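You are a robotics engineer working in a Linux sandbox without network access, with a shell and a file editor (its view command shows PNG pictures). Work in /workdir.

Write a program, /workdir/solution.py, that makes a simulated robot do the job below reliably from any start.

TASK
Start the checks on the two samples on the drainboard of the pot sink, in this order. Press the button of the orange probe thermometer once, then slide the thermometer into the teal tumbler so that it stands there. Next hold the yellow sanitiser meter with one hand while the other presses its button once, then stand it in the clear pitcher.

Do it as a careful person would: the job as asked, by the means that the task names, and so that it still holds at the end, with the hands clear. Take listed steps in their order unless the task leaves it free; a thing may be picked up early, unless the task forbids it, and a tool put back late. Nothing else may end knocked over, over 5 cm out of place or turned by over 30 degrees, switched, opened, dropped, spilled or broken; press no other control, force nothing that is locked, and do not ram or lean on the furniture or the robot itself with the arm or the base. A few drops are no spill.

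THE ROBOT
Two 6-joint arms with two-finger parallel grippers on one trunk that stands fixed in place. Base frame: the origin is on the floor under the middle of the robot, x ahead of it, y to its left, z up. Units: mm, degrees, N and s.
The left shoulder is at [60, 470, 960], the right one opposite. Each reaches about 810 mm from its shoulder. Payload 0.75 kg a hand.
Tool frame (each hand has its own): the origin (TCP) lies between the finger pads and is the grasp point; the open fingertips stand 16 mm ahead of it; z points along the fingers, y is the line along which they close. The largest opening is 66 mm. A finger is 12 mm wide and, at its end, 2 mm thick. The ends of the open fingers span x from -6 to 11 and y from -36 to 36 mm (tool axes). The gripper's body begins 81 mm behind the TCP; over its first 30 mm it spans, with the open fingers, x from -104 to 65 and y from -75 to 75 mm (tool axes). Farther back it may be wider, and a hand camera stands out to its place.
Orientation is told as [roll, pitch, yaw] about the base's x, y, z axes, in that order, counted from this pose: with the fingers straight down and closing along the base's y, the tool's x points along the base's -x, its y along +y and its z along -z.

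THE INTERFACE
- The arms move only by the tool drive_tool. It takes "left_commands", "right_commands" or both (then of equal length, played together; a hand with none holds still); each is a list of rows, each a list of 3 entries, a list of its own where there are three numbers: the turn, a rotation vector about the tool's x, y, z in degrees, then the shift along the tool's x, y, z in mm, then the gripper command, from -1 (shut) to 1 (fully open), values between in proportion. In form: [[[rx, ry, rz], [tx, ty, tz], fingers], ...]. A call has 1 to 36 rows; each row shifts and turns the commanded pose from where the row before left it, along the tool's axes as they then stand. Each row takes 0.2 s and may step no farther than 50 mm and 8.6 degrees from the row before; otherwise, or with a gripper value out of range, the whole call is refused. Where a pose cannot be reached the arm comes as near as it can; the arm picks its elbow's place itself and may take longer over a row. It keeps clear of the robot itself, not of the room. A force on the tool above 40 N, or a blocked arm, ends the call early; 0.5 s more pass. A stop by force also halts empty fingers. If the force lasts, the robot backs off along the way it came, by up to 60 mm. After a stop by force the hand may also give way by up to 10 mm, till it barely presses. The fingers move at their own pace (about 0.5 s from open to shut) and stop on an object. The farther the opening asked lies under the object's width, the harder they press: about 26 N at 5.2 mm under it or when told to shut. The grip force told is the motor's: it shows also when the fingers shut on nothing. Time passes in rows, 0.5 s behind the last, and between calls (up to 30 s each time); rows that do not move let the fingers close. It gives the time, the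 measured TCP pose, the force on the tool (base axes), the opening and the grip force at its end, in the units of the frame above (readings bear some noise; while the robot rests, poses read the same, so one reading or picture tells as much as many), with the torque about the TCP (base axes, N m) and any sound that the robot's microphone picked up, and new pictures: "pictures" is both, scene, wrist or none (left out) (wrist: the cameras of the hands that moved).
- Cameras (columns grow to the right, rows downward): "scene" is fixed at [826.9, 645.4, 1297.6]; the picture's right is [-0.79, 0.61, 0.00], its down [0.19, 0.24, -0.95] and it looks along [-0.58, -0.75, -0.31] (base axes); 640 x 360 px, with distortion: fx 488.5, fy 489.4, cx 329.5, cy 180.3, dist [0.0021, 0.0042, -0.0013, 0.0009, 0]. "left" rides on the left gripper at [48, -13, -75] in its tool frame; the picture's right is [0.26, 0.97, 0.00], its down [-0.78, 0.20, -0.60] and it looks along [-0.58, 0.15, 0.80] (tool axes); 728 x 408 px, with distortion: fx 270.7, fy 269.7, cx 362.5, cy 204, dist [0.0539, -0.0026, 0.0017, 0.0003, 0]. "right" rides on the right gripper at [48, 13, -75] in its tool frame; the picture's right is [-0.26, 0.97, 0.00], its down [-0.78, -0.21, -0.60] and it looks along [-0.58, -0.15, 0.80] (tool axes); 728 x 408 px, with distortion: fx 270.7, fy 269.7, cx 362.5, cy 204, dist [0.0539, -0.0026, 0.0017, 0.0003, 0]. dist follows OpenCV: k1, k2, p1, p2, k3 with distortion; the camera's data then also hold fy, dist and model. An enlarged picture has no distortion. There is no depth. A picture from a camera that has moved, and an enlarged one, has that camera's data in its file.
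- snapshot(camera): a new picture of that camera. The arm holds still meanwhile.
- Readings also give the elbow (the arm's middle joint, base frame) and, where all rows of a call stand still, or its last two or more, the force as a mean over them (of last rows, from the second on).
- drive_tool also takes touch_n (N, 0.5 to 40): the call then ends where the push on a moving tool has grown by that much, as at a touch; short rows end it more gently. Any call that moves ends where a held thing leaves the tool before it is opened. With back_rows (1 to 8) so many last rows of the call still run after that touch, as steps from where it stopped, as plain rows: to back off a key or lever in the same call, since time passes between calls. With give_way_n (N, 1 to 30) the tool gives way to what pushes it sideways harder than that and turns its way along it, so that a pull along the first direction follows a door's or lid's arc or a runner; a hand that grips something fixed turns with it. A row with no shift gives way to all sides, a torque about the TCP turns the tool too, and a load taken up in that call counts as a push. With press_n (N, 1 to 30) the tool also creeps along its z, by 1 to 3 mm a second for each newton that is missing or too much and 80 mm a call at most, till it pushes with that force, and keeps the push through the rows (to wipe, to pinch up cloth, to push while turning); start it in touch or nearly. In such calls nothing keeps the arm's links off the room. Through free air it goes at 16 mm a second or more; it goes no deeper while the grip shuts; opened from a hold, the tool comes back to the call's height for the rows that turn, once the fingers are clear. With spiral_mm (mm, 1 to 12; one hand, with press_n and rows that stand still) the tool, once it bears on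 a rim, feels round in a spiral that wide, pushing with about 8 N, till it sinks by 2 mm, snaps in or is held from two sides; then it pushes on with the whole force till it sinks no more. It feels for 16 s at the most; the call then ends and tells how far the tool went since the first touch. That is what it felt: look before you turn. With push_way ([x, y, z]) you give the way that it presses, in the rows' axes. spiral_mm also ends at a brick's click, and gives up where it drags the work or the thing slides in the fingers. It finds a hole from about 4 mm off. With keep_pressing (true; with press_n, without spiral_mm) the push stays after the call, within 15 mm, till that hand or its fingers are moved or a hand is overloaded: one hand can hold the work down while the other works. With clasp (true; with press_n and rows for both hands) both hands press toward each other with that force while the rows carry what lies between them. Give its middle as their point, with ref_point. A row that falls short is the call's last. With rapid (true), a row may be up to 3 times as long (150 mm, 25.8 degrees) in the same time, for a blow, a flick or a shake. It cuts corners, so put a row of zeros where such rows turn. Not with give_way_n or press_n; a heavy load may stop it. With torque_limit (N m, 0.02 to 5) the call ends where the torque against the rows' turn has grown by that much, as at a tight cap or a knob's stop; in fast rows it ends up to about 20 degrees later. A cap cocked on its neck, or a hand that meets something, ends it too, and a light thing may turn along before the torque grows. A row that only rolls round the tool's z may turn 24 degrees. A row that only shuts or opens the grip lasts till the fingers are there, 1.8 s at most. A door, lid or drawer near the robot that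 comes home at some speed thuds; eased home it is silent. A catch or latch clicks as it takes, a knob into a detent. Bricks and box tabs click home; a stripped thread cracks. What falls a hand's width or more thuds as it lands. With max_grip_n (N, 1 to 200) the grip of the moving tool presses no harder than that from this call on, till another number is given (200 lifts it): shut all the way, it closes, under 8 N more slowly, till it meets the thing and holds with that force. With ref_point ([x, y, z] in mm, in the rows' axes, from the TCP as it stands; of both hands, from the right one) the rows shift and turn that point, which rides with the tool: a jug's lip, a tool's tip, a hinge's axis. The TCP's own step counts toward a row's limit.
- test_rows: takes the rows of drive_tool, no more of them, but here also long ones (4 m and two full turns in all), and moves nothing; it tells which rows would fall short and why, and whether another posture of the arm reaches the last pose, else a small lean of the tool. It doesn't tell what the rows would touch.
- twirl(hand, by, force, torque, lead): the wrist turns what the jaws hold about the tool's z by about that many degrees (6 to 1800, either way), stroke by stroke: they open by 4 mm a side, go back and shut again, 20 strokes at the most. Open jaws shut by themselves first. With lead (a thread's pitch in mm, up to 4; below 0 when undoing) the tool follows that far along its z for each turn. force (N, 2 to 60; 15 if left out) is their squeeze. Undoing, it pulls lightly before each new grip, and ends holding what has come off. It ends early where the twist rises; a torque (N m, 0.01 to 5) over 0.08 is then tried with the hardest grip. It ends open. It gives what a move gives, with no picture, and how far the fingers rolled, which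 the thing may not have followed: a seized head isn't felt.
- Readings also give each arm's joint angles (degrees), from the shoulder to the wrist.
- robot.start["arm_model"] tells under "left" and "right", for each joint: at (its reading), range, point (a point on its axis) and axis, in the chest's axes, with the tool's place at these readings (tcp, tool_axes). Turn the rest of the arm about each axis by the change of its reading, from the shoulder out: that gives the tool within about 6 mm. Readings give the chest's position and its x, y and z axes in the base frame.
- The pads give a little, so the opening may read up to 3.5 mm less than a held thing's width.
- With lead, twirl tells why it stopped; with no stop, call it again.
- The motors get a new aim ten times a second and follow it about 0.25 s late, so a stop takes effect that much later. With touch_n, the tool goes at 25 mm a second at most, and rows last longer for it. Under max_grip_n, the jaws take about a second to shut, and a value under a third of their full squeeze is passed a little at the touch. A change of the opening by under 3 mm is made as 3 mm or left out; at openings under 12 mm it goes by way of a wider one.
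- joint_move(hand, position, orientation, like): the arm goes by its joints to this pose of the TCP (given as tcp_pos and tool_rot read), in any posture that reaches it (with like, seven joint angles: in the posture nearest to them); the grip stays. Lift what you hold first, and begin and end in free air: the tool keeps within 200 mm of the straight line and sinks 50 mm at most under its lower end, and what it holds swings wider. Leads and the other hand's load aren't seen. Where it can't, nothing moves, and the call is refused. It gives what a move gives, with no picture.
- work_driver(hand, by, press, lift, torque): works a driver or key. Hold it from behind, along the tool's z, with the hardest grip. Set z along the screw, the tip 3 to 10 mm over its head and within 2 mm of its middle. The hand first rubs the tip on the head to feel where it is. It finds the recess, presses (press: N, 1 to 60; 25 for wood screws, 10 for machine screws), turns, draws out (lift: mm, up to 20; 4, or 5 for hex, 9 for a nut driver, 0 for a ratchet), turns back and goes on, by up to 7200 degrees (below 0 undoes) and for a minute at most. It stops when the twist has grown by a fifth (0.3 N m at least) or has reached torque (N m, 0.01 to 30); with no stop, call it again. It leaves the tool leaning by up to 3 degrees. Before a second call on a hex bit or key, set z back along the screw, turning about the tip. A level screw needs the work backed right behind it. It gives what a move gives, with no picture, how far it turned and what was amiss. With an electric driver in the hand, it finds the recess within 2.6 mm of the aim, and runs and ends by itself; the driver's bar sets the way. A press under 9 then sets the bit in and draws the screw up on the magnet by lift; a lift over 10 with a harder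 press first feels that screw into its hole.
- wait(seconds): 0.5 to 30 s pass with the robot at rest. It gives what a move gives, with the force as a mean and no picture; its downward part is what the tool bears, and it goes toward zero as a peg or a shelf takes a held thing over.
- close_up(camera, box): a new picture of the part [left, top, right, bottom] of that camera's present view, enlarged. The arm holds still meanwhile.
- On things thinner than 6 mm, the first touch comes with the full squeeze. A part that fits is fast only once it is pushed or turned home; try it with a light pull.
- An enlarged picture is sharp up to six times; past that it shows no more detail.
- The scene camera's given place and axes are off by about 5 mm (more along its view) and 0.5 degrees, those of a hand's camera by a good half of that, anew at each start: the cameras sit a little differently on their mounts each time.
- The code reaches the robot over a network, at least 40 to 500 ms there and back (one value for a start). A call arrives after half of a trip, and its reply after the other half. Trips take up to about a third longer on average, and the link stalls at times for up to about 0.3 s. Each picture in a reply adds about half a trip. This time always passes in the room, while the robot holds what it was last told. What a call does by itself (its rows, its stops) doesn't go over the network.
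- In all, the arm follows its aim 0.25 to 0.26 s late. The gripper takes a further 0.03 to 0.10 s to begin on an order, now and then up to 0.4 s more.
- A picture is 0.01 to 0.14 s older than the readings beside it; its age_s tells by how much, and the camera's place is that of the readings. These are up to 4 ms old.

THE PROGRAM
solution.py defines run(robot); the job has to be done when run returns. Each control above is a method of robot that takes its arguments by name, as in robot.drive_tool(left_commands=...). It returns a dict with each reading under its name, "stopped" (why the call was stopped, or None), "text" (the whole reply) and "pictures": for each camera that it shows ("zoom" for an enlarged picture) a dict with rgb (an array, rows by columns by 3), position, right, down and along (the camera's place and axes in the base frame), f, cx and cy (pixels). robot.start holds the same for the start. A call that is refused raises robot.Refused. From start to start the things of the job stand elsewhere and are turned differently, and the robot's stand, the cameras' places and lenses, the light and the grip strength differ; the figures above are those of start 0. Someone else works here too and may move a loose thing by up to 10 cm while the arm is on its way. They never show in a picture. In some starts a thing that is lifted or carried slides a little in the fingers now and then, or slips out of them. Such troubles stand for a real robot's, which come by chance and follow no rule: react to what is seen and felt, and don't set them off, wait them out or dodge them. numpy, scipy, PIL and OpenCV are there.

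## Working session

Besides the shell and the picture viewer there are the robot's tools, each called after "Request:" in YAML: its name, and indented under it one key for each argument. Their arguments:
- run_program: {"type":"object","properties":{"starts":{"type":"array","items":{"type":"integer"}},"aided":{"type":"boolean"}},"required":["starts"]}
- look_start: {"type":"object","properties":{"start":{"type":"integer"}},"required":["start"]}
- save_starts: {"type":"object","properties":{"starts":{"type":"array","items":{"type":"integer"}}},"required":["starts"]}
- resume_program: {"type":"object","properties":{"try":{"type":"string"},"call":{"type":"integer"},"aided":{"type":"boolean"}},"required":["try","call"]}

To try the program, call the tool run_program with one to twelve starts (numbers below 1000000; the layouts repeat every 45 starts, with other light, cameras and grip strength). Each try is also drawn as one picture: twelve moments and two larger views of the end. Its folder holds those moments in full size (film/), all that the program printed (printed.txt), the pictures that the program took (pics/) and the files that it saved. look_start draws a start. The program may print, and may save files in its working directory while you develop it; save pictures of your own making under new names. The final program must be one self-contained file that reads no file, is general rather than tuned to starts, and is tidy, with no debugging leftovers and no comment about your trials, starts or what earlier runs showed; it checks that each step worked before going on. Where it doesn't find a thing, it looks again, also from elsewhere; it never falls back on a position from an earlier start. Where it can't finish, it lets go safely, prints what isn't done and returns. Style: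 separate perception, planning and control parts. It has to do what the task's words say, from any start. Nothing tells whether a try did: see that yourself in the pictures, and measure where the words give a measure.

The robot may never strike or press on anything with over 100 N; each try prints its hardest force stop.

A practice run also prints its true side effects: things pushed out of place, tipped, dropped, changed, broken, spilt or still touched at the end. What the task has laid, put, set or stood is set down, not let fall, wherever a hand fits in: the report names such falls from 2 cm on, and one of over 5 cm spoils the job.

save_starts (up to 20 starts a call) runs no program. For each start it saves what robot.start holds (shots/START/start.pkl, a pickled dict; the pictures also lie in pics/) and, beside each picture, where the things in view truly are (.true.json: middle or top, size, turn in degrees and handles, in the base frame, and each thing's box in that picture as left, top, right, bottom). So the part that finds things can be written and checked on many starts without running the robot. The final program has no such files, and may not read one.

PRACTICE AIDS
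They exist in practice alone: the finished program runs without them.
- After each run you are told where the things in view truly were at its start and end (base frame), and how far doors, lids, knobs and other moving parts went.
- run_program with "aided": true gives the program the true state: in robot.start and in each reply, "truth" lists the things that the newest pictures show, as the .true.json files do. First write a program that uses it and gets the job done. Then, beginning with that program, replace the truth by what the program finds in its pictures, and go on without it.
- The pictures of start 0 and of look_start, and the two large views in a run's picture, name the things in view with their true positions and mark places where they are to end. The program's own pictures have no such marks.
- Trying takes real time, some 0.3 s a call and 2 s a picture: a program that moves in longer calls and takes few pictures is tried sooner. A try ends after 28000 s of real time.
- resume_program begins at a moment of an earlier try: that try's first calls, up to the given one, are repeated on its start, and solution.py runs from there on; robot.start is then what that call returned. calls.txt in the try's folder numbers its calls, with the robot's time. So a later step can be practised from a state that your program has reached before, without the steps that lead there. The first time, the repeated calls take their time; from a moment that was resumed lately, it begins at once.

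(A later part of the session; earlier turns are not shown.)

```bash
cd /workdir/dev; cat src/e_ctl.py src/f_job.py
```

```text
# ======================================================================================
# Control
# ======================================================================================

def lead(hand, q, play):
    """How far the joints' aims have to lie from the angles q. A soft joint sags under the arm's
    weight and trails its aim by a dead band; play is the way that it last went, -1 or 1."""
    elbow, tool = arm_frames(hand, q)
    outward = turn(Z, -SIDE[hand] * q[..., 0])[..., :3, X]
    weight = (outward * (place(elbow) + place(tool, (0, 0, -110)) - 2 * shoulder(hand))).sum(-1) / 700
    at_shoulder = np.multiply.outer(weight, (0, 1, 0, 0, 0, 0))
    return play * ((0.16, 0.6, 0.44, 0.18, 0.18, 0.18) + 0.62 * at_shoulder) - 1.2 * at_shoulder


class Arms:
    """Moves the arms along joint paths, and learns the drift between their aims and readings."""

    LEAST_REVERSAL = np.array([0.05, 0.2, 0.1, 0.1, 0.1, 0.1])
    MOST_DRIFT = 1.5
    ROWS_PER_CALL = 36

    def __init__(self, robot, world):
        self.robot, self.world = robot, world
        self.plays = {hand: np.zeros(6) for hand in SIDE}
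        self.drifts = {hand: np.zeros(6) for hand in SIDE}
        self.aims = {hand: self._aims_for(hand, world.angles(hand)) for hand in SIDE}
        self.fingers = dict.fromkeys(SIDE, 1.0)
        self.clicks = 0

    def _aims_for(self, hand, q):
        readings = q - self.world.angles(hand) + self.world.readings[hand]
        return readings + lead(hand, readings, self.plays[hand]) + self.drifts[hand]

    def _drive(self, hand, aims):
        """Send one row for each set of joint angles."""
        for first in range(0, len(aims), self.ROWS_PER_CALL):
            batch = aims[first:first + self.ROWS_PER_CALL]
            poses = tool_pose(hand, np.r_[[self.aims[hand]], batch])
            steps = [offset(a, b).tolist() for a, b in zip(poses, poses[1:])]
            rows = [[step[3:], step[:3], self.fingers[hand]] for step in steps]
            try:
                reply = self.robot.drive_tool(**{f"{hand}_commands": rows})
            except self.robot.Refused as refusal:
                raise Trouble(f"the {hand} arm refused a move: {refusal}", hand) from refusal
            self.world.note(reply)
            self.aims[hand] = batch[-1]
            self.clicks += "click" in str(reply.get("heard"))
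            stop = reply["stopped"]
            if stop:
                self.aims[hand] = self.world.readings[hand]
                self.plays[hand], self.drifts[hand] = np.array([0.0, 1, 0, 0, 0, 0]), np.zeros(6)
                raise Trouble(f"the {hand} arm stopped: {stop}", None if "left the tool" in stop else hand)

    def follow(self, hand, path, pace=1.0, eased=False):
        """Pass through these joint angles; at a pace of 1 a row is 25 mm or 5 degrees long."""
        q, aims = self.world.angles(hand), []
        for goal in path:
            way, play = np.sign(goal - q), self.plays[hand]
            moves = (way == play) | (abs(goal - q) > self.LEAST_REVERSAL)
            goal, self.plays[hand] = np.where(moves, goal, q), np.where(moves, way, play)
            poses = tool_pose(hand, np.linspace(q, goal, 11))
            speeds = (length(np.diff(place(poses), axis=0)).max() * 10 / 25, abs(goal - q).max() / 6,
                      max(length(offset(a, b)[3:]) for a, b in zip(poses, poses[1:])) * 10 / 5)
            share = np.linspace(0, 1, int(max(speeds) / pace * (1.4 if eased else 1)) + 2)
            share -= eased * 0.6 * np.sin(2 * np.pi * share) / (2 * np.pi)
            takes_up_play = (self.plays[hand] != play)[1:3].any() or not aims
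            aims.extend(self._aims_for(hand, q + np.outer(share, goal - q))[0 if takes_up_play else 1:])
            q = goal
        catch_up = np.linspace(self.aims[hand], aims[0], int(abs(aims[0] - self.aims[hand]).sum() / 4) + 2)
        self._drive(hand, np.r_[catch_up[1:-1], aims])
        behind = self.aims[hand] - self._aims_for(hand, self.world.angles(hand))
        self.drifts[hand] = np.clip(self.drifts[hand] + 0.6 * behind, -self.MOST_DRIFT, self.MOST_DRIFT)
        if abs(behind).max() > 8:
            raise Trouble(f"the {hand} arm falls short", hand)

    def glide(self, hand, *tools, pace=0.5):
        """Move the tool along straight lines through these poses."""
        path, start = [], self.world.tool(hand)
        for tool in tools:
            step = offset(start, tool)
            for share in np.linspace(0, 1, int(max(length(step[:3]) / 20, length(step[3:]) / 6)) + 2)[1:]:
                path.append(self.world.solve(hand, nudge(start, step * share)))
            start = tool
        jumps = abs(np.diff(np.r_[[self.world.angles(hand)], path], axis=0))
        if not (jumps < 35).all():
            raise Trouble(f"the {hand} arm can't follow its line", hand)
        self.follow(hand, path, pace)

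    def miss(self, hand, tool, point=FINGERTIP):
        """How far a point of the tool's frame is from where the pose would have it."""
        return length(place(tool, point) - place(self.world.tool(hand), point))

    def settle(self, hand, tool, within=2.0, point=FINGERTIP):
        """Go to a pose nearby and correct what the joints leave undone."""
        for _ in range(4):
            if self.miss(hand, tool, point) < within and length(offset(self.world.tool(hand), tool)[3:]) < 2:
                return
            self.glide(hand, tool)
        if self.miss(hand, tool, point) > within + 4:
            raise Trouble(f"the {hand} hand does not get to its place", hand)

    def pause(self, hand):
        self._drive(hand, np.array([self.aims[hand]] * 2))

    def open_to(self, hand, opening):
        """Set the fingers; with an opening of zero they shut with their full force."""
        fingers = 2 * min(opening / MAX_OPENING, 1) - 1
        if fingers != self.fingers[hand]:
            self.fingers[hand] = fingers
            self.pause(hand)

    def squeezes(self, hand):
        return self.fingers[hand] == -1 and self.world.openings[hand] > 1.5

    def push(self, hand, contact, direction):
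        """Push a button in small steps until it clicks, and come off it."""
        clicks = self.clicks
        for depth in np.arange(-5, 10, 2.0):
            self.glide(hand, pose(origin=depth * direction) @ contact)
            if self.clicks > clicks:
                break
        self.glide(hand, pose(origin=-(OVER_KEY + 5) * direction) @ contact)


# ======================================================================================
# The job
# ======================================================================================

class Job:
    """Works through the steps. After each of them, and after any trouble, it looks again and
    plans from what it finds."""

    ROUNDS, REPEATS = 30, 6
    BODY_WIDTHS, PROBE_WIDTHS = (18.0, 45.0), (1.5, 16.0)
    DETOUR_COSTS = (2.5, 4.0, 6.0, 9.0)

    def __init__(self, robot):
        self.world = World(robot.start)
        self.eyes, self.arms = Eyes(robot, self.world), Arms(robot, self.world)
        self.planner = Planner(self.world, robot.start["pictures"])
        self.surveyed, self.finished = False, False
        self.pressed, self.exits, self.troubles = set(), {}, Counter()

    # --- Moving about ---

    def travel(self, hand, tool):
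        goal = self.world.solve(hand, tool)
        if not np.isfinite(goal).all():
            raise Trouble(f"out of the {hand} arm's reach")
        path = plan_travel(self.world, hand, goal)
        self.arms.follow(hand, path, pace=0.7 if self.world.load(hand) else 1.0, eased=True)

    def back_out(self, hand):
        """Leave the way that the hand came in by."""
        way_out = self.exits.pop(hand, [])
        if len(way_out):
            self.arms.glide(hand, *way_out)

    def park(self, hand):
        self.back_out(hand)
        home = lookouts(hand)[0]
        if self.arms.miss(hand, home) > 60:
            self.travel(hand, home)
        self.arms.open_to(hand, MAX_OPENING)

    def clear_hands(self):
        """Take every hand off what it touches, and the empty ones out of the way."""
        world, arms = self.world, self.arms
        for hand in SIDE:
            thing = world.load(hand)
            if thing or hand in self.exits:
                arms.pause(hand)
            if thing and not between(world.openings[hand], self.BODY_WIDTHS):
                world.drop(thing)
                self.exits[hand] = self.planner.withdrawal(hand)
            if not world.load(hand) and arms.squeezes(hand):
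                arms.open_to(hand, world.openings[hand] + 16)
                self.exits.setdefault(hand, self.planner.withdrawal(hand))
        for hand in sorted(SIDE, key=lambda name: bool(world.load(name))):
            (self.back_out if world.load(hand) else self.park)(hand)

    # --- Looking ---

    def survey(self):
        """Find the things and the board, and with them the errors of both arms."""
        world = self.world
        for hand in SIDE:
            if world.tool(hand)[Z, 3] < 1140:
                self.arms.follow(hand, [world.angles(hand) + RISE])
        self.eyes.look("scene")
        self.clear_hands()
        self.locate()
        for thing in THINGS:
            self.eyes.magnify(thing)
        self.eyes.overlook()
        self.tour(world.handle_in_doubt)
        self.surveyed = True

    def look_out(self, hand, tool):
        self.travel(hand, tool)
        self.eyes.look(hand)
        self.eyes.look("scene", self.world.missing())
        self.park(hand)

    def tour(self, in_doubt):
        """Look from one lookout after another for as long as something is in doubt."""
        for index, hand in product(range(len(lookouts("left"))), SIDE):
            if in_doubt() and not self.world.load(hand):
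                self.attempt(partial(self.look_out, hand, lookouts(hand)[index]))

    def locate(self):
        """Check where the things are; look for missing ones from other places."""
        world = self.world
        self.eyes.look("scene", check_only=True)
        self.tour(world.missing)
        if world.missing():
            raise Trouble(f"the {world.missing()[0].name} is nowhere to be seen")

    def watch(self, hand, thing):
        """Look at a thing with the hand that is about to touch it."""
        expected = self.world.pose(thing)
        if thing not in self.eyes.look(hand, [thing]):
            self.world.doubted.add(thing)
            raise Trouble(f"the {hand} hand does not see the {thing.name}", hand)
        step = offset(expected, self.world.pose(thing))
        if length(step[:3]) > 20 or length(step[3:]) > 15:
            raise Trouble(f"the {thing.name} is not where it was")

    def check_hold(self, thing):
        """Make sure that a hand still holds the instrument, and see how."""
        hand = self.world.holders[thing]
        if not between(self.world.openings[hand], self.BODY_WIDTHS):
            raise Trouble(f"the {hand} hand does not hold the {thing.name}")
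        self.world.put_in_hand(thing, self.world.pose(thing), hand)
        if thing not in self.eyes.look(hand, [thing]):
            raise Trouble(f"the {thing.name} is not seen in the {hand} hand")

    def stands_in(self, thing, vessel):
        world = self.world
        if {thing, vessel} & set(world.missing()) or not world.stands(thing):
            return False
        T = inverse(world.pose(vessel)) @ world.pose(thing)
        tip = place(T, (thing.tip_x, 0, 0))
        return length(tip[:2]) < vessel.radius + 10 and tip[Z] < 30

    # --- Handling ---

    def come_to(self, thing, contacts):
        """Bring a hand to just short of its contact, steering by its own camera."""
        world, arms = self.world, self.arms
        _, hand, way = self.planner.choose(thing, contacts)
        if hand is None:
            raise Trouble(f"no hand gets at the {thing.name}")
        if not world.load(OTHER[hand]):
            self.park(OTHER[hand])
        arms.open_to(hand, contacts.openings[OFF])
        self.travel(hand, world.pose(thing) @ way[OFF])
        self.watch(hand, thing)
        arms.settle(hand, world.pose(thing) @ way[OFF], within=8)
        self.exits[hand] = [world.pose(thing) @ way[OFF]]
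        arms.settle(hand, world.pose(thing) @ way[NEAR], within=4)
        self.watch(hand, thing)
        arms.open_to(hand, contacts.openings[AT])
        self.exits[hand] = world.pose(thing) @ way[[NEAR, OFF]]
        return hand, way

    def grip(self, thing, contacts, widths):
        world, arms = self.world, self.arms
        hand, way = self.come_to(thing, contacts)
        arms.settle(hand, world.pose(thing) @ way[NEAR], within=3)
        arms.settle(hand, world.pose(thing) @ way[AT], within=2.5)
        arms.open_to(hand, 0)
        if not between(world.openings[hand], widths):
            raise Trouble(f"the {hand} hand's grip on the {thing.name} is bad", hand)
        return hand, way

    def pick_up(self, thing, picks):
        world = self.world
        hand, way = self.grip(thing, picks, self.BODY_WIDTHS)
        self.exits[hand] = [world.pose(thing) @ way[RAISED]]
        world.put_in_hand(thing, world.pose(thing), hand)
        self.back_out(hand)
        self.check_hold(thing)

    def release(self, hand, thing, T, opening):
        """Let go of an instrument that rests on the board at T, and see where it lies."""
        self.exits[hand] = ways_to(self.world.tool(hand))[[NEAR, OFF]]
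        self.world.put_on_board(thing, T, self.world.LAID_SPREAD)
        self.arms.open_to(hand, opening)
        self.back_out(hand)
        self.eyes.look(hand, [thing])

    def drag(self, thing, holds, picks):
        """Draw an instrument, by its face or its probe, to where it is easier to pick up."""
        world, arms = self.world, self.arms
        if holds.ways is self.planner.SLIDES.ways:
            hand, way = self.come_to(thing, holds)
            arms.settle(hand, world.pose(thing) @ way[RAISED], within=3)
            arms.glide(hand, world.pose(thing) @ way[AT])
        else:
            hand, way = self.grip(thing, holds, self.PROBE_WIDTHS)
        dragging = self.planner.dragging(thing, hand, way[AT], holds.openings[AT], picks)
        path = feasible(dragging, f"drag the {thing.name}", hand)
        del self.exits[hand]
        arms.glide(hand, *(path @ way[AT]))
        self.release(hand, thing, path[-1], holds.openings[AT])

    def lay_down(self, thing, laying):
        world, hand = self.world, self.world.holders[thing]
        T = feasible(laying, f"lay the {thing.name} down")
        self.travel(hand, shift(z=LIFT) @ T @ world.grasp(thing))
        self.check_hold(thing)
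        self.eyes.look("scene", check_only=True)
        tool = shift(z=1.5) @ T @ world.grasp(thing)
        load = load_balls(thing, world.grasp(thing))
        if not np.isfinite(Space(world, hand).costs(tool[None, None], GRASP_OPENING, load)):
            raise Trouble(f"the place for the {thing.name} is no longer free")
        self.exits[hand] = [shift(z=LIFT) @ tool]
        self.arms.settle(hand, shift(z=8) @ tool, within=5)
        self.arms.settle(hand, tool, within=5)
        self.release(hand, thing, T, GRASP_OPENING)

    def hold_out(self, thing, meeting):
        """Bring a held instrument to where the other hand gets at it."""
        holder = self.world.holders[thing]
        self.park(OTHER[holder])
        self.travel(holder, feasible(meeting, f"hold the {thing.name} out"))
        self.check_hold(thing)

    def let_loose(self, hand):
        """Open a hand round a thing that no longer needs it, and draw it straight back."""
        self.exits[hand] = [self.world.tool(hand) @ shift(z=-WITHDRAW)]
        self.arms.open_to(hand, GRASP_OPENING)
        self.back_out(hand)

    def regrasp(self, thing, prospects, other_way):
        """Give a held instrument to the other hand, or lay it down to be picked up anew."""
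        world, planner, giver = self.world, self.planner, self.world.holders[thing]
        takeovers = planner.picks(thing, prospects, other_way, behind=True)
        meeting = planner.meeting_to_give(thing, takeovers)
        laying = planner.laying(thing, planner.picks(thing, prospects))
        if laying[0] < meeting[0]:
            self.lay_down(thing, laying)
            return
        self.hold_out(thing, meeting)
        taker, _ = self.grip(thing, planner.beside(takeovers, giver, world.grasp(thing)), self.BODY_WIDTHS)
        del self.exits[taker]
        world.put_in_hand(thing, world.pose(thing), taker)
        self.let_loose(giver)
        self.park(giver)
        self.check_hold(thing)

    def take(self, thing, outlook):
        """Get an instrument into a hand so that the next step, whose cost outlook tells, is easy.
        It may go by other places and the other hand, but each such detour counts for more."""
        world, planner = self.world, self.planner
        prospects = planner.prospects(thing, outlook)
        for detour in self.DETOUR_COSTS:
            other_way = detour + planner.least(prospects)
            if not world.holders[thing]:
                picks = planner.picks(thing, prospects, other_way)
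                holds = planner.drag_holds(thing, picks, other_way)
                if holds:
                    self.drag(thing, holds, picks)
                    continue
                self.pick_up(thing, picks)
            if outlook(world.holders[thing], world.grasp(thing)) <= other_way + 0.5:
                return
            self.regrasp(thing, prospects, other_way)
        raise Trouble(f"no grasp on the {thing.name} suits")

    # --- The steps ---

    def press(self, thing):
        """Press the button. The meter is held for it, and so is a thermometer whose button no
        hand gets at."""
        world, planner, arms = self.world, self.planner, self.arms
        contacts = planner.PRESSES
        if thing is METER or world.holders[thing] or planner.choose(thing, contacts)[1] is None:
            self.take(thing, planner.holding_cost)
            holder = world.holders[thing]
            self.hold_out(thing, planner.meeting_to_press(thing))
            contacts = planner.beside(contacts, holder, world.grasp(thing))
        hand, way = self.come_to(thing, contacts)
        T, clicks = world.pose(thing), arms.clicks
        try:
            arms.settle(hand, T @ way[RAISED])
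            arms.push(hand, T @ way[AT], -T[:3, Z])
            self.back_out(hand)
        finally:
            if arms.clicks > clicks:
                self.pressed.add(thing)
        if thing not in self.pressed:
            raise Trouble(f"the {thing.name}'s button did not click")

    def stand(self, thing, vessel):
        """Stand an instrument in its vessel."""
        world, arms = self.world, self.arms
        self.take(thing, lambda hand, grasp: self.planner.insertion(thing, vessel, hand, grasp)[0])
        hand = world.holders[thing]
        self.park(OTHER[hand])
        poses = feasible(self.planner.insertion(thing, vessel, hand, world.grasp(thing)), f"the {vessel.name}")

        def tool(index):
            return world.pose(vessel) @ poses[index] @ world.grasp(thing)

        def tip():
            return place(inverse(world.grasp(thing)), (thing.tip_x, 0, 0))

        def aim_miss(index):
            """Look at the instrument and the vessel; how far is the tip from its place?"""
            self.check_hold(thing)
            seen = self.eyes.look("scene", [vessel, thing]) | self.eyes.look(hand, [vessel])
            if vessel not in seen and index == 0:
                world.doubted.add(vessel)
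                raise Trouble(f"the {vessel.name} is not seen", hand)
            return arms.miss(hand, tool(index), tip())

        self.travel(hand, shift(z=10) @ tool(0))
        for _ in range(4):
            miss = aim_miss(0)
            if miss > 45:
                raise Trouble(f"the {thing.name} is not over the {vessel.name}")
            arms.settle(hand, tool(0), within=4, point=tip())
            if miss < 16:
                break
        self.exits[hand] = [tool(0)]
        arms.glide(hand, tool(1), tool(2))
        self.exits[hand] = [tool(1), tool(0)]
        if aim_miss(2) > vessel.radius:
            raise Trouble(f"the {thing.name} is not in the {vessel.name}")
        self.exits[hand] = [tool(2), tool(1), tool(0)]
        arms.glide(hand, tool(3), tool(4))
        arms.settle(hand, tool(4), within=4, point=tip())
        world.put(thing, world.pose(thing))
        world.doubted.add(thing)
        self.let_loose(hand)
        self.eyes.look(hand, [thing])

    def steps_left(self):
        """What is still to do, in its order: in words, with the instrument, and as a call."""
        steps = []
        for thing, vessel in ((THERMOMETER, TUMBLER), (METER, PITCHER)):
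            if thing not in self.pressed:
                steps.append((f"press the {thing.name}'s button", thing, partial(self.press, thing)))
            if not self.stands_in(thing, vessel):
                steps.append((f"stand the {thing.name} in the {vessel.name}", thing, partial(self.stand, thing, vessel)))
        return steps

    def let_go(self, but=None):
        """Lay down whatever the hands hold."""
        for thing in {self.world.load(hand) for hand in SIDE} - {None, but}:
            picks = self.planner.picks(thing, self.planner.prospects(thing, lambda hand, grasp: 0.0))
            self.lay_down(thing, self.planner.laying(thing, picks))
            self.clear_hands()

    def attempt(self, action):
        """Say whether an action gets through without trouble, and learn from it if not."""
        try:
            action()
        except Trouble as trouble:
            print(f"Trouble: {trouble}")
            self.troubles[str(trouble)] += 1
            if trouble.blamed:
                self.planner.shun(trouble.blamed)
            return False
        return True

    def next_step(self):
        if not self.surveyed:
            self.survey()
        self.clear_hands()
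        self.locate()
        self.finished = not self.steps_left()
        for _, thing, step in self.steps_left()[:1]:
            self.let_go(but=thing)
            step()

    def work(self):
        for _ in range(self.ROUNDS):
            self.attempt(self.next_step)
            if self.finished:
                return
            if max(self.troubles.values(), default=0) > self.REPEATS:
                break
        for action in (self.clear_hands, self.let_go) * 3:
            self.attempt(action)
        print("Not done:", "; ".join(words for words, _, _ in self.steps_left()))


def run(robot):
    Job(robot).work()
```

```bash
cd /workdir/dev; cat src/d_plan.py
```

```text
# ======================================================================================
# Planning
# ======================================================================================

# Outside the easy range friction grows or the wrist nears its straight position.
JOINT_RANGE = np.array([(-50, 125), (-80, 65), (42, 145), (-158, 158), (15, 115), (-164, 164)]).T
EASY_RANGE = np.array([(-30, 110), (-60, 50), (62, 130), (-120, 120), (32, 100), (-140, 140)]).T
JOINT_WEIGHTS = np.array([1, 1, 1, 0.5, 0.5, 0.5])
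RISE = (0, -11, 5, 0, 0, 0)
TRAVEL_ROOM = 12.0
RANDOM = np.random.default_rng(0)
CLOSE, OVER_KEY, LIFT, WITHDRAW = 35.0, 12.0, 40.0, 70.0
GRASP_OPENING, PRESS_OPENING = 54.0, 2.0

# The poses of a way to an instrument: well off, just short of it, in contact, and raised.
OFF, NEAR, AT, RAISED = range(4)


class Trouble(Exception):
    """A step could not be planned or did not go as planned. blamed is the hand, if any, whose
    present pose is better not tried again."""

    def __init__(self, message, blamed=None):
        super().__init__(message)
        self.blamed = blamed


def feasible(plan, what, blamed=None):
    """The poses of a plan, which is a cost and poses, if it can be carried out."""
    cost, poses = plan
    if not np.isfinite(cost):
        raise Trouble(f"no way to {what}", blamed)
    return poses


def strain(q):
    """A cost for postures near the joints' limits; infinite beyond them."""
    beyond = np.maximum((q - EASY_RANGE[0]) / (JOINT_RANGE[0] - EASY_RANGE[0]),
                        (q - EASY_RANGE[1]) / (JOINT_RANGE[1] - EASY_RANGE[1])).clip(0)
    return np.where((beyond <= 1).all(-1), (beyond ** 2).sum(-1), np.inf)


def tightness(room):
    """A cost for narrow gaps; the obstacles' margins may be used up, but at a high price."""
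    return np.where(room > -6, 2 * (1 - room / 18).clip(0) ** 2 - 0.7 * room.clip(None, 0), np.inf)


def cheapest(costs, count):
    """The indices of so many lowest finite costs, in order."""
    return np.argsort(costs)[:min(count, np.isfinite(costs).sum())]


def turned_alike(poses, T, within):
    cosines = (np.einsum("nij,ij->n", poses[:, :3, :3], T[:3, :3]) - 1) / 2
    return cosines > np.cos(np.radians(within))


def ball_gaps(points, balls):
    """The distance from each point to the nearest of the balls."""
    gaps = cdist(points.reshape(-1, 3), balls[:, :3]) - balls[:, 3]
    return gaps.min(1, initial=np.inf).reshape(points.shape[:-1])


def placed(T, balls, margin=0.0):
    return np.c_[carry(T, balls[:, :3]), balls[:, 3] + margin]


def load_balls(thing, grasp):
    return placed(inverse(grasp), thing.balls)


def partner_margins(count):
    return np.where(np.arange(count) < FINGER_BALL_COUNT, 0, 15)


def lookouts(hand):
    """High poses from which a hand's camera overlooks the board. The first is the hand's home."""
    places = ((290, 350, -55), (220, 120, -15), (320, 350, -10), (420, 330, -90))
    return [shift(x, y * SIDE[hand], 1210) @ turn(Z, yaw * SIDE[hand]) @ turn(Y, 155) for x, y, yaw in places]


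class Space:
    """The room that one arm has. Each obstacle is grown by the least gap to be kept from it."""

    def __init__(self, world, hand, skip=None, partner=None):
        """partner: the other arm's joint angles, if that arm is to count as an obstacle."""
        self.world, self.hand = world, hand
        self.cylinders = [(0, 0, 70, 3000), (*world.tub[:2], TUB_RADIUS + 12, BOARD_Z + TUB_HEIGHT + 6)]
        self.balls, self.doubtful = np.array([(*shoulder(OTHER[hand]), 100)]), np.zeros((0, 4))
        for thing in world.anchors.keys() - {world.load(hand), skip}:
            T = world.pose(thing)
            if isinstance(thing, Vessel):
                self.cylinders.append((T[X, 3], T[Y, 3], thing.radius + 8, T[Z, 3] + thing.height + 6))
            else:
                self.add(placed(T, thing.balls, 3 if thing in world.flat else 14))
        if PITCHER in world.anchors:
            self.add(self._handle(0.05))
            self.doubtful = self._handle(0.25)
        if partner is not None:
            centres, radii = arm_balls(OTHER[hand], partner, world.openings[OTHER[hand]])
            self.add(np.c_[centres, radii + partner_margins(len(radii))])

    def _handle(self, lead):
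        frames = self.world.pose(PITCHER) @ turn(Z, self.world.handle_yaws(lead))
        points = carry(frames, np.r_[HANDLE[1:-1], [SPOUT]]).reshape(-1, 3)
        return np.c_[points, np.full(len(points), HANDLE_RADIUS + 9)]

    def add(self, balls):
        self.balls = np.r_[self.balls, balls]

    def _gaps(self, points, radii, low):
        """The gap round each ball. For low balls the board's level top does not count, and a
        doubtful obstacle never blocks."""
        x, y, z = np.moveaxis(carry(inverse(self.world.board), points), -1, 0)
        aside = np.where((x > 0) & (y < 0), np.minimum(x, -y), np.hypot(x.clip(None, 0), y.clip(0)))
        gaps = [np.where(low, np.inf, z - 8), np.hypot(aside, (z - RIM_HEIGHT).clip(0)) - RIM_RADIUS - 2,
                ball_gaps(points, self.balls), np.maximum(ball_gaps(points, self.doubtful), radii)]
        for cx, cy, radius, top in self.cylinders:
            out, up = length(points[..., :2] - (cx, cy)) - radius, points[..., Z] - top
            gaps.append(np.hypot(out.clip(0), up.clip(0)) + np.maximum(out, up).clip(None, 0))
        return np.min(gaps, 0) - radii

    def gaps(self, q, opening, load=None, working=True):
        """The gaps round the balls of the arm and of its load (given in the tool frame). At
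        work, the fingers and the load may come down to the board."""
        centres, radii = arm_balls(self.hand, q, opening)
        gaps = self._gaps(centres, radii, working & (np.arange(len(radii)) < FINGER_BALL_COUNT))
        if load is None:
            return gaps
        carried = carry(tool_pose(self.hand, q), load[:, :3])
        return np.concatenate([gaps, self._gaps(carried, load[:, 3], working)], -1)

    def reach(self, tools):
        """Joint angles and strain for sequences of tool poses that the arm is to pass through."""
        q = self.world.solve(self.hand, tools)
        smooth = (abs(np.diff(q, axis=-2)) < 50).all((-1, -2))
        return q, np.where(smooth, strain(q).max(-1), np.inf)

    def effort(self, tools):
        """A cost for the way from the arm's present posture to each tool pose."""
        moves = self.world.solve(self.hand, tools) - self.world.angles(self.hand)
        return np.nan_to_num(length(moves * JOINT_WEIGHTS) / 120)

    def costs(self, tools, openings, load=None):
        """The cost of each sequence of tool poses, with one opening for all poses or for each."""
        q, costs = self.reach(tools)
        able = np.isfinite(costs)
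        if able.any():
            gaps = [self.gaps(q[able, k], opening, load).min(-1)
                    for k, opening in enumerate(np.broadcast_to(openings, q.shape[1]))]
            costs[able] += tightness(np.min(gaps, 0))
        return costs

    def best(self, tools, preferences, openings, load=None):
        """The cost and index of the best sequence; obstacles are checked only as far as needed."""
        bounds = self.reach(tools)[1] + preferences
        order, best = np.argsort(bounds), (np.inf, 0)
        for batch in np.split(order, range(32, len(order), 32)):
            if not bounds[batch[0]] < best[0]:
                break
            costs = self.costs(tools[batch], openings, load) + preferences[batch]
            best = min(best, (costs.min(), batch[costs.argmin()]))
        return best


def plan_travel(world, hand, goal):
    """Joint angles to pass through on a free way to the goal angles. If it can be done, a held
    instrument stays over the board."""
    space, thing = Space(world, hand, partner=world.angles(OTHER[hand])), world.load(hand)
    load = load_balls(thing, world.grasp(thing)) if thing else None
    ends = np.array([world.angles(hand), goal])

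    def gaps(q):
        return space.gaps(q, world.openings[hand], load, working=False)

    def gaps_over_board(q):
        return np.c_[gaps(q), world.inset(place(tool_pose(hand, q) @ inverse(world.grasp(thing)))) - 40]

    searches = [(gaps_over_board, 12), (gaps_over_board, 25)] if thing else [(gaps, 12)]
    searches += [(gaps, 25), (gaps, 45), (lambda q: gaps(q) + 10, 25)]
    for measure, scatter in searches:
        share = RANDOM.uniform(-0.5, 1.5, (400, 1)).clip(0, 1)
        scatters = scatter * np.where(share % 1 == 0, RANDOM.uniform(0.2, 1, share.shape), 1)
        nodes = ends[0] + share * (ends[1] - ends[0])
        nodes += scatters * (RANDOM.normal(size=nodes.shape) * (0.8, 0.6, 0.8, 1, 1, 1) + (0, -1, 0, 0, 0, 0))
        route = free_route(ends, nodes[np.isfinite(strain(nodes))], measure)
        if route is not None:
            return route
    raise Trouble(f"no free way for the {hand} hand", hand)


def free_route(ends, nodes, gaps):
    """The shortest route between two postures over the given ones, or None. Near its ends the
    gaps may be as narrow as they are there."""
    end_gaps = gaps(ends)

    def spare(q):
        needed = (end_gaps - 2 + 0.3 * cdist(q, ends)[..., None]).min(1)
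        return (gaps(q) - np.minimum(needed, TRAVEL_ROOM)).min(-1)

    def free(a, b):
        return spare(np.linspace(a, b, int(abs(b - a).max() / 2) + 2)).min() >= 0

    nodes = np.r_[ends, nodes[spare(nodes) > 5][:120]]
    steps, checked = cdist(nodes * JOINT_WEIGHTS, nodes * JOINT_WEIGHTS) + 10, set()
    for _ in range(300):
        before = dijkstra(steps, indices=1, return_predecessors=True)[1]
        if before[0] < 0:
            break
        route = [0]
        while route[-1] != 1:
            route.append(before[route[-1]])
        for a, b in zip(route, route[1:]):
            if (a, b) not in checked and not free(nodes[a], nodes[b]):
                steps[a, b] = steps[b, a] = np.inf
                break
            checked.add((a, b))
        else:
            return nodes[route[1:]]
    return None


# --- Ways to touch an instrument ---

@dataclass
class Contacts:
    """Ways for a hand to come at an instrument, in its frame, with their costs for each hand
    and the fingers' opening at each of their poses."""
    ways: np.ndarray
    costs: dict
    openings: tuple

    def without(self, hand, way):
        """These contacts, less those in which the hand is turned much as on that way."""
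        alike = turned_alike(self.ways[:, AT], way[AT], 30)
        return Contacts(self.ways, {**self.costs, hand: np.where(alike, np.inf, self.costs[hand])}, self.openings)


def ways_to(tools, up=UP, over=0.0, lift=LIFT):
    """The ways to these tool poses. They come in along the fingers, raised by over."""
    return np.stack([pose(origin=(over + 40) * up) @ tools @ shift(z=-45),
                     pose(origin=over * up) @ tools @ shift(z=-CLOSE),
                     tools, pose(origin=lift * up) @ tools], -3)


def touches(point):
    """Ways for the shut fingers to come down on a point of the face, with their lowest corner."""
    tilt, lean, spin = grid((0, 15, 30, 43, 55), range(0, 360, 15), range(0, 360, 20))
    tilt, lean, spin = (a[(tilt > 0) | (lean == 0)] for a in (tilt, lean, spin))
    tools = turn(Z, lean) @ turn(Y, tilt) @ turn(Z, spin) @ turn(X, 180)
    lowest = FINGERTIP + np.tanh(-4 * tools[:, Z, :3]) * (4.5, 2.5, 0)
    ways = ways_to(shift(*point) @ tools @ pose(origin=-lowest), over=OVER_KEY, lift=OVER_KEY)
    return Contacts(ways, dict.fromkeys(SIDE, (tilt / 40) ** 2 + (tools[:, Z, Y] / 0.7) ** 4), (PRESS_OPENING,) * 4)


def slides():
    """Ways to bear on the middle of the face, clear of the button, to slide an instrument."""
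    contacts = touches((-5, 0, BODY[Z] - 5))
    fingers = finger_balls(PRESS_OPENING)
    gaps = length(carry(contacts.ways[:, AT], fingers[:, :3]) - KEY_TOP) - fingers[:, 3]
    costs = contacts.costs["left"] + tightness(gaps.min(-1) - 15) + 1
    return Contacts(contacts.ways, dict.fromkeys(SIDE, costs), contacts.openings)


def astride(tilt, flip, lean):
    """Tool poses whose fingertips stand astride the origin, across the x axis. A tilt above zero
    puts the hand toward +x, a lean to one side. Without a flip its camera looks toward -x."""
    return turn(X, lean) @ turn(Y, tilt) @ turn(Z, flip) @ turn(X, 180) @ shift(*np.negative(FINGERTIP))


def grasp_poses(along, tilt, flip, lean=0.0):
    """Grasps across an instrument's body, as deep as the board lets the fingertips go."""
    rise = 6 * abs(np.sin(np.radians(tilt))) + (GRASP_OPENING / 2 * abs(np.sin(np.radians(lean))) - 3).clip(0)
    return shift(along, 0, 4.5 - BODY[Z] + rise) @ astride(tilt, flip, lean)


def pinches(thing, T):
    """Ways to pinch the probe of an instrument that lies at T, to drag it by. The hand's camera
    looks toward its body, through fingers that narrow only at the end."""
    along, tilt, lean = grid((-110, -135, -160), range(-40, 41, 10), (0, -15, 15, -27, 27, -38, 38))
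    tools = shift(along) @ turn(X, roll_toward(T[Z], 1) + lean) @ shift(z=-4) @ astride(tilt, 180, 0)
    costs = ((along + 110) / 70) ** 2 + (tilt / 50) ** 2 + (lean / 28) ** 2 * thing.probe_radius / 2
    openings = np.repeat((GRASP_OPENING, 2 * thing.probe_radius + 17), 2)
    return Contacts(ways_to(tools, T[Z, :3], lift=0), dict.fromkeys(SIDE, costs), tuple(openings))


def insertions(thing, vessel):
    """Ways into a vessel, as the instrument's poses in the vessel's frame, and their costs.
    Each ends leaning close to the rim, toward the button's side or away from it."""
    facing, side, first_lean = grid(range(0, 360, 15), (-1, 1), (0, -15, -30, -45))
    share = np.linspace(0, 1, 5)
    last_lean = side * np.degrees(np.arctan2(sum(vessel.rest), vessel.height - VESSEL_FLOOR))
    lean = first_lean[:, None] + np.outer(last_lean - first_lean, share)
    heights = np.linspace(vessel.height + 30, VESSEL_FLOOR + 2, len(share))
    poses = thing.standing(facing[:, None], np.outer(side * vessel.rest[0], share), heights, lean)
    return poses, ((last_lean - first_lean) / 35) ** 2


def grasp_roll(grasp):
    """From which of its faces an instrument is held, as a turn about its x from the button's."""
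    return roll_toward(-grasp[:3, Z])


class Planner:
    """Chooses hands, grasps and poses from what the world holds. All choices are made by cost;
    an infinite one stands for what can't be done."""

    ALONG, TILT, FLIP = grid((-42, -25, -8, 10, 28, 44), range(-50, 51, 10), (0, 180))
    GRASPS = grasp_poses(ALONG, TILT, FLIP)
    GRASP_COSTS = ((ALONG + 5) / 50) ** 2 + (TILT / 45) ** 2
    PRESSES, SLIDES = touches(KEY_TOP), slides()

    def __init__(self, world, pictures):
        """Of the pictures, only the lenses are used."""
        self.world, self.pictures = world, pictures
        self.shunned = []

    def shun(self, hand):
        """Keep away from the hand's present pose in later choices."""
        self.shunned.append((hand, self.world.tool(hand)))

    def _dislike(self, hand, tools):
        costs = np.zeros(len(tools))
        for other, T in self.shunned:
            costs += 3 * (other == hand) * turned_alike(tools, T, 22) * (length(place(tools) - place(T)) < 110)
        return costs

    def _blindness(self, hand, contacts):
        """A cost for ways on which the hand's camera shows little of the instrument's body."""
        points, shares = np.c_[tuple(grid(range(-54, 55, 18), (-17, 17), (8,)))], []
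        for stage in (OFF, NEAR):
            view = View(self.pictures[hand], self.world.mounts[hand])
            view.hide_fingers(np.eye(4), contacts.openings[stage])
            shares.append(view.shows(view.pixels(carry(inverse(contacts.ways[:, stage]), points))).mean(-1))
        return 8 * (1 - np.min(shares, 0) / 0.6).clip(0) ** 2

    def _upper_face(self, thing):
        held = self.world.holders[thing]
        return grasp_roll(self.world.grasp(thing)) if held else roll_toward(self.world.pose(thing)[Z])

    # --- What a grasp is good for ---

    def insertion(self, thing, vessel, hand, grasp):
        """The cost of the best way into the vessel with this grasp, and its poses."""
        world, space = self.world, Space(self.world, hand, thing)
        poses, costs = insertions(thing, vessel)
        poses = poses @ turn(X, -grasp_roll(grasp))
        tools = world.pose(vessel) @ poses @ grasp
        costs = costs + self._dislike(hand, tools[:, 0])
        costs += tools[:, 0, Z, X] < 0  # The hand's camera sees the vessel only from the upper side.
        costs += (1 - world.inset(place(world.pose(vessel) @ poses[:, 0])) / 70).clip(0, 2) / 2
        if world.holders[thing] == hand:
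            costs += space.effort(tools[:, 0]) / 2
        tools = np.concatenate([tools, tools[:, -1:] @ shift(z=-WITHDRAW)], 1)
        cost, index = space.best(tools, costs, GRASP_OPENING)
        return cost, poses[index]

    def beside(self, contacts, holder, grasp):
        """The contacts for the free hand, with the cost of the room that this grasp leaves it."""
        free = OTHER[holder]
        gripper = np.r_[finger_balls(min(contacts.openings[AT], 2 * BODY[Y])), body_balls(free)]
        holding = np.r_[finger_balls(2 * BODY[Y]), body_balls(holder)]
        holding = placed(grasp, holding, partner_margins(len(holding)))
        gaps = ball_gaps(carry(contacts.ways[:, NEAR:AT + 1], gripper[:, :3]), holding) - gripper[:, 3]
        return Contacts(contacts.ways, {free: contacts.costs[free] + tightness(gaps.min((1, 2)))},
                        contacts.openings)

    def holding_cost(self, hand, grasp):
        """The cost of a grasp for holding an instrument while its button is pressed."""
        lever = place(grasp, FINGERTIP)[X] - KEY_TOP[X]
        return np.sort(self.beside(self.PRESSES, hand, grasp).costs[OTHER[hand]])[20] + (lever / 35) ** 2

    def prospects(self, thing, outlook):
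        """What each grasp will cost each hand in the next step; outlook tells that for one.
        Only the body's upper half will do, and no grasp that squeezes the button."""
        face = self._upper_face(thing)
        usable = (self.ALONG > -10) & ((face % 180 == 0) | (self.ALONG < KEY_TOP[X] - 20))
        return {hand: np.array([outlook(hand, grasp) if use else np.inf
                                for use, grasp in zip(usable, turn(X, face) @ self.GRASPS)]) for hand in SIDE}

    def least(self, prospects):
        return min((self.GRASP_COSTS + costs).min() for costs in prospects.values())

    def picks(self, thing, prospects, other_way=np.inf, behind=False):
        """Grasps on an instrument, from its upper face or from behind that. One that suits the
        next step badly is still good for taking it elsewhere, at the cost other_way. For a long
        reach the hand may lean a little."""
        index, lean = grid(range(len(self.GRASPS)), (0, -8, 8, -15, 15))
        index, face = index.astype(int), self._upper_face(thing) + 180 * behind
        ways = turn(X, face) @ ways_to(grasp_poses(self.ALONG[index], self.TILT[index], self.FLIP[index], lean))
        if self.world.stands(thing):
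            ways[:, RAISED] = shift(PITCHER.height) @ ways[:, AT]
        costs = self.GRASP_COSTS[index] + (lean / 10) ** 2
        costs[(face % 180 != 0) & (self.ALONG[index] > KEY_TOP[X] - 20)] = np.inf
        return Contacts(ways, {hand: costs + prospects[hand][index].clip(None, other_way) for hand in SIDE},
                        (GRASP_OPENING,) * 4)

    # --- Where to go ---

    def choose(self, thing, contacts):
        """The cost, hand and way of the best contact with the instrument where it now is."""
        world, best = self.world, (np.inf, None, None)
        holder, tools = world.holders[thing], world.pose(thing) @ contacts.ways
        for hand in sorted(contacts.costs.keys() - {holder}):
            space = Space(world, hand, thing, world.angles(holder) if holder else None)
            costs = (contacts.costs[hand] + self._blindness(hand, contacts) + self._dislike(hand, tools[:, NEAR])
                     + space.effort(tools[:, OFF]) / 4)
            cost, index = space.best(tools, costs, contacts.openings)
            if cost < best[0]:
                best = cost, hand, contacts.ways[index]
        return best

    def withdrawal(self, hand):
        """Tool poses that take the fingers back off a thing, as far as the way is free."""
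        tools = self.world.tool(hand) @ shift(z=-np.arange(15, 61, 15))
        free = np.isfinite(Space(self.world, hand).costs(tools[:, None], self.world.openings[hand]))
        return tools[np.logical_and.accumulate(free)]

    def _stage(self, thing, hand, poses, moves, opening, costs, contacts, kept=False):
        """Of the poses to which a hand can bring an instrument, each by a sequence of moves, the
        cost and index of the best for the contacts that follow. If kept, the hand stays on it
        meanwhile. Cheap tests thin the poses out for the dearer ones."""
        world, space = self.world, Space(self.world, hand, thing)
        few = {name: cheapest(way_costs, 120) for name, way_costs in contacts.costs.items()
               if np.isfinite(way_costs).any()}

        def roughly_ahead(name, chosen):
            follower, ways = Space(world, name, thing), contacts.ways[few[name]]
            way_costs = contacts.costs[name][few[name]]
            reach = follower.reach(poses[chosen, None, None] @ ways[:, (OFF, AT)])[1] + way_costs
            likeliest = np.argsort(reach)[:, :3].T
            return np.min([follower.costs(poses[chosen, None] @ ways[k][:, (OFF, AT)], contacts.openings[AT])
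                           + way_costs[k] for k in likeliest], 0).clip(None, reach.min(1) + 2)

        def ahead(name, index):
            follower = Space(world, name, thing, world.solve(hand, moves[index, -1]) if kept else None)
            return follower.best(poses[index] @ contacts.ways[few[name]], contacts.costs[name][few[name]],
                                 contacts.openings)[0]

        safe = world.inset(carry(poses, thing.footprint)).min(-1) > 35
        costs = (np.where(safe, costs, np.inf) + length(place(poses) - place(world.pose(thing))) / 300
                 + space.effort(moves[:, 0]) + self._dislike(hand, moves[:, -1]))
        chosen = cheapest(costs + space.reach(moves)[1], 2000)
        costs[chosen] += space.costs(moves[chosen], opening, load_balls(thing, inverse(poses[0]) @ moves[0, -1]))
        chosen = chosen[cheapest(costs[chosen], 900)]
        best = np.inf, 0
        if few and len(chosen):
            bounds = costs[chosen] + np.min([roughly_ahead(name, chosen) for name in few], 0)
            for k in cheapest(bounds, 100):
                if bounds[k] < best[0]:
                    best = min(best, (costs[chosen[k]] + min(ahead(name, chosen[k]) for name in few), chosen[k]))
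        return best

    def _meeting(self, thing, poses, costs, contacts, leaving):
        """The cost and tool pose of holding an instrument out for the other hand's contacts,
        with room to draw back by leaving. In the poses, z is the face that it is held from."""
        hand, grasp = self.world.holders[thing], self.world.grasp(thing)
        poses = poses @ turn(X, -grasp_roll(grasp))
        moves = (poses @ grasp)[:, None] @ shift(z=(-leaving, 0))
        contacts = self.beside(contacts, hand, grasp)
        cost, index = self._stage(thing, hand, poses, moves, 2 * BODY[Y], costs, contacts, kept=True)
        return cost, moves[index, -1]

    def meeting_to_press(self, thing):
        """For its press an instrument is held low over the board."""
        x, y, z, yaw, pitch, roll = grid((100, 160, 220), range(-500, -50, 55), (55, 95, 150),
                                         range(0, 360, 20), (-20, 0, 20), range(-90, 91, 30))
        poses = self.world.board @ shift(x, y, z) @ turn(Z, yaw) @ turn(Y, pitch) @ turn(X, roll)
        costs = z / 100 + (pitch / 40) ** 2 + (roll / 80) ** 2 + 2 * (z < 60) * (pitch != 0)
        return self._meeting(thing, poses, costs, self.PRESSES, 0)

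    def meeting_to_give(self, thing, takeovers):
        """To hand an instrument over, the hands face each other in front of the trunk."""
        x, y, z, yaw, roll, spin = grid((60, 110, 160), range(-500, -50, 55), (150, 210, 270, 330),
                                        range(-40, 41, 20), (60, 90, 120), range(0, 360, 30))
        places = place(self.world.board @ shift(x, y, z))
        side = SIDE[self.world.holders[thing]]
        poses = pose(origin=places) @ turn(Z, yaw) @ turn(X, -side * roll) @ turn(Z, spin)
        costs = z / 150 + (places[:, Y] / 150) ** 2 + (1 - poses[:, Z, X]) / 2
        return self._meeting(thing, poses, costs, takeovers, WITHDRAW)

    def laying(self, thing, contacts):
        """The cost and pose of laying a held instrument down for the contacts that follow."""
        hand, grasp = self.world.holders[thing], self.world.grasp(thing)
        x, y, yaw = grid(range(70, 311, 30), range(-550, -50, 30), range(0, 360, 15))
        poses = self.world.board @ shift(x, y) @ turn(Z, yaw) @ thing.lying(-grasp_roll(grasp))
        moves = ways_to(poses @ grasp)[:, (RAISED, OFF, NEAR, AT)]
        cost, index = self._stage(thing, hand, poses, moves, GRASP_OPENING, np.zeros(len(poses)), contacts)
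        return cost + abs(grasp_roll(grasp)) / 20, poses[index]

    def dragging(self, thing, hand, hold, opening, contacts):
        """The cost and poses of dragging an instrument for the contacts that follow. A hold on
        its probe can turn it as well."""
        T = self.world.pose(thing)
        pivot = pose(origin=place(T @ hold, FINGERTIP))
        turns = range(-90, 91, 15) if place(hold, FINGERTIP)[X] < -BODY[X] else (0,)
        x, y, yaw, bend = (a[:, None] for a in grid(range(-210, 211, 30), range(-210, 211, 30), turns, (-1, 0, 1)))
        share = np.linspace(0.2, 1, 7)
        bow = bend * share * (1 - share)
        paths = pivot @ shift(x * (share + bow), y * (share - bow)) @ turn(Z, yaw * share) @ inverse(pivot) @ T
        moves = np.concatenate([paths[:, :-1] @ hold, ways_to(paths[:, -1] @ hold)[:, (OFF, AT)]], 1)
        costs = (abs(yaw) / 150 + abs(bend) / 2).ravel()
        cost, index = self._stage(thing, hand, paths[:, -1], moves, opening, costs, contacts)
        return cost, paths[index]

    def drag_holds(self, thing, picks, other_way):
        """The contacts by which to drag an instrument, if that is better than to pick it up as it lies."""
        best, least = None, self.choose(thing, picks)[0] - 1
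        for holds in (pinches(thing, self.world.pose(thing)), self.SLIDES) * (thing in self.world.flat):
            for _ in range(6):
                cost, hand, way = self.choose(thing, holds)
                if not cost + other_way < least:
                    break
                cost += self.dragging(thing, hand, way[AT], holds.openings[AT], picks)[0]
                if cost < least:
                    best, least = holds, cost
                    break
                holds = holds.without(hand, way)
        return best
```

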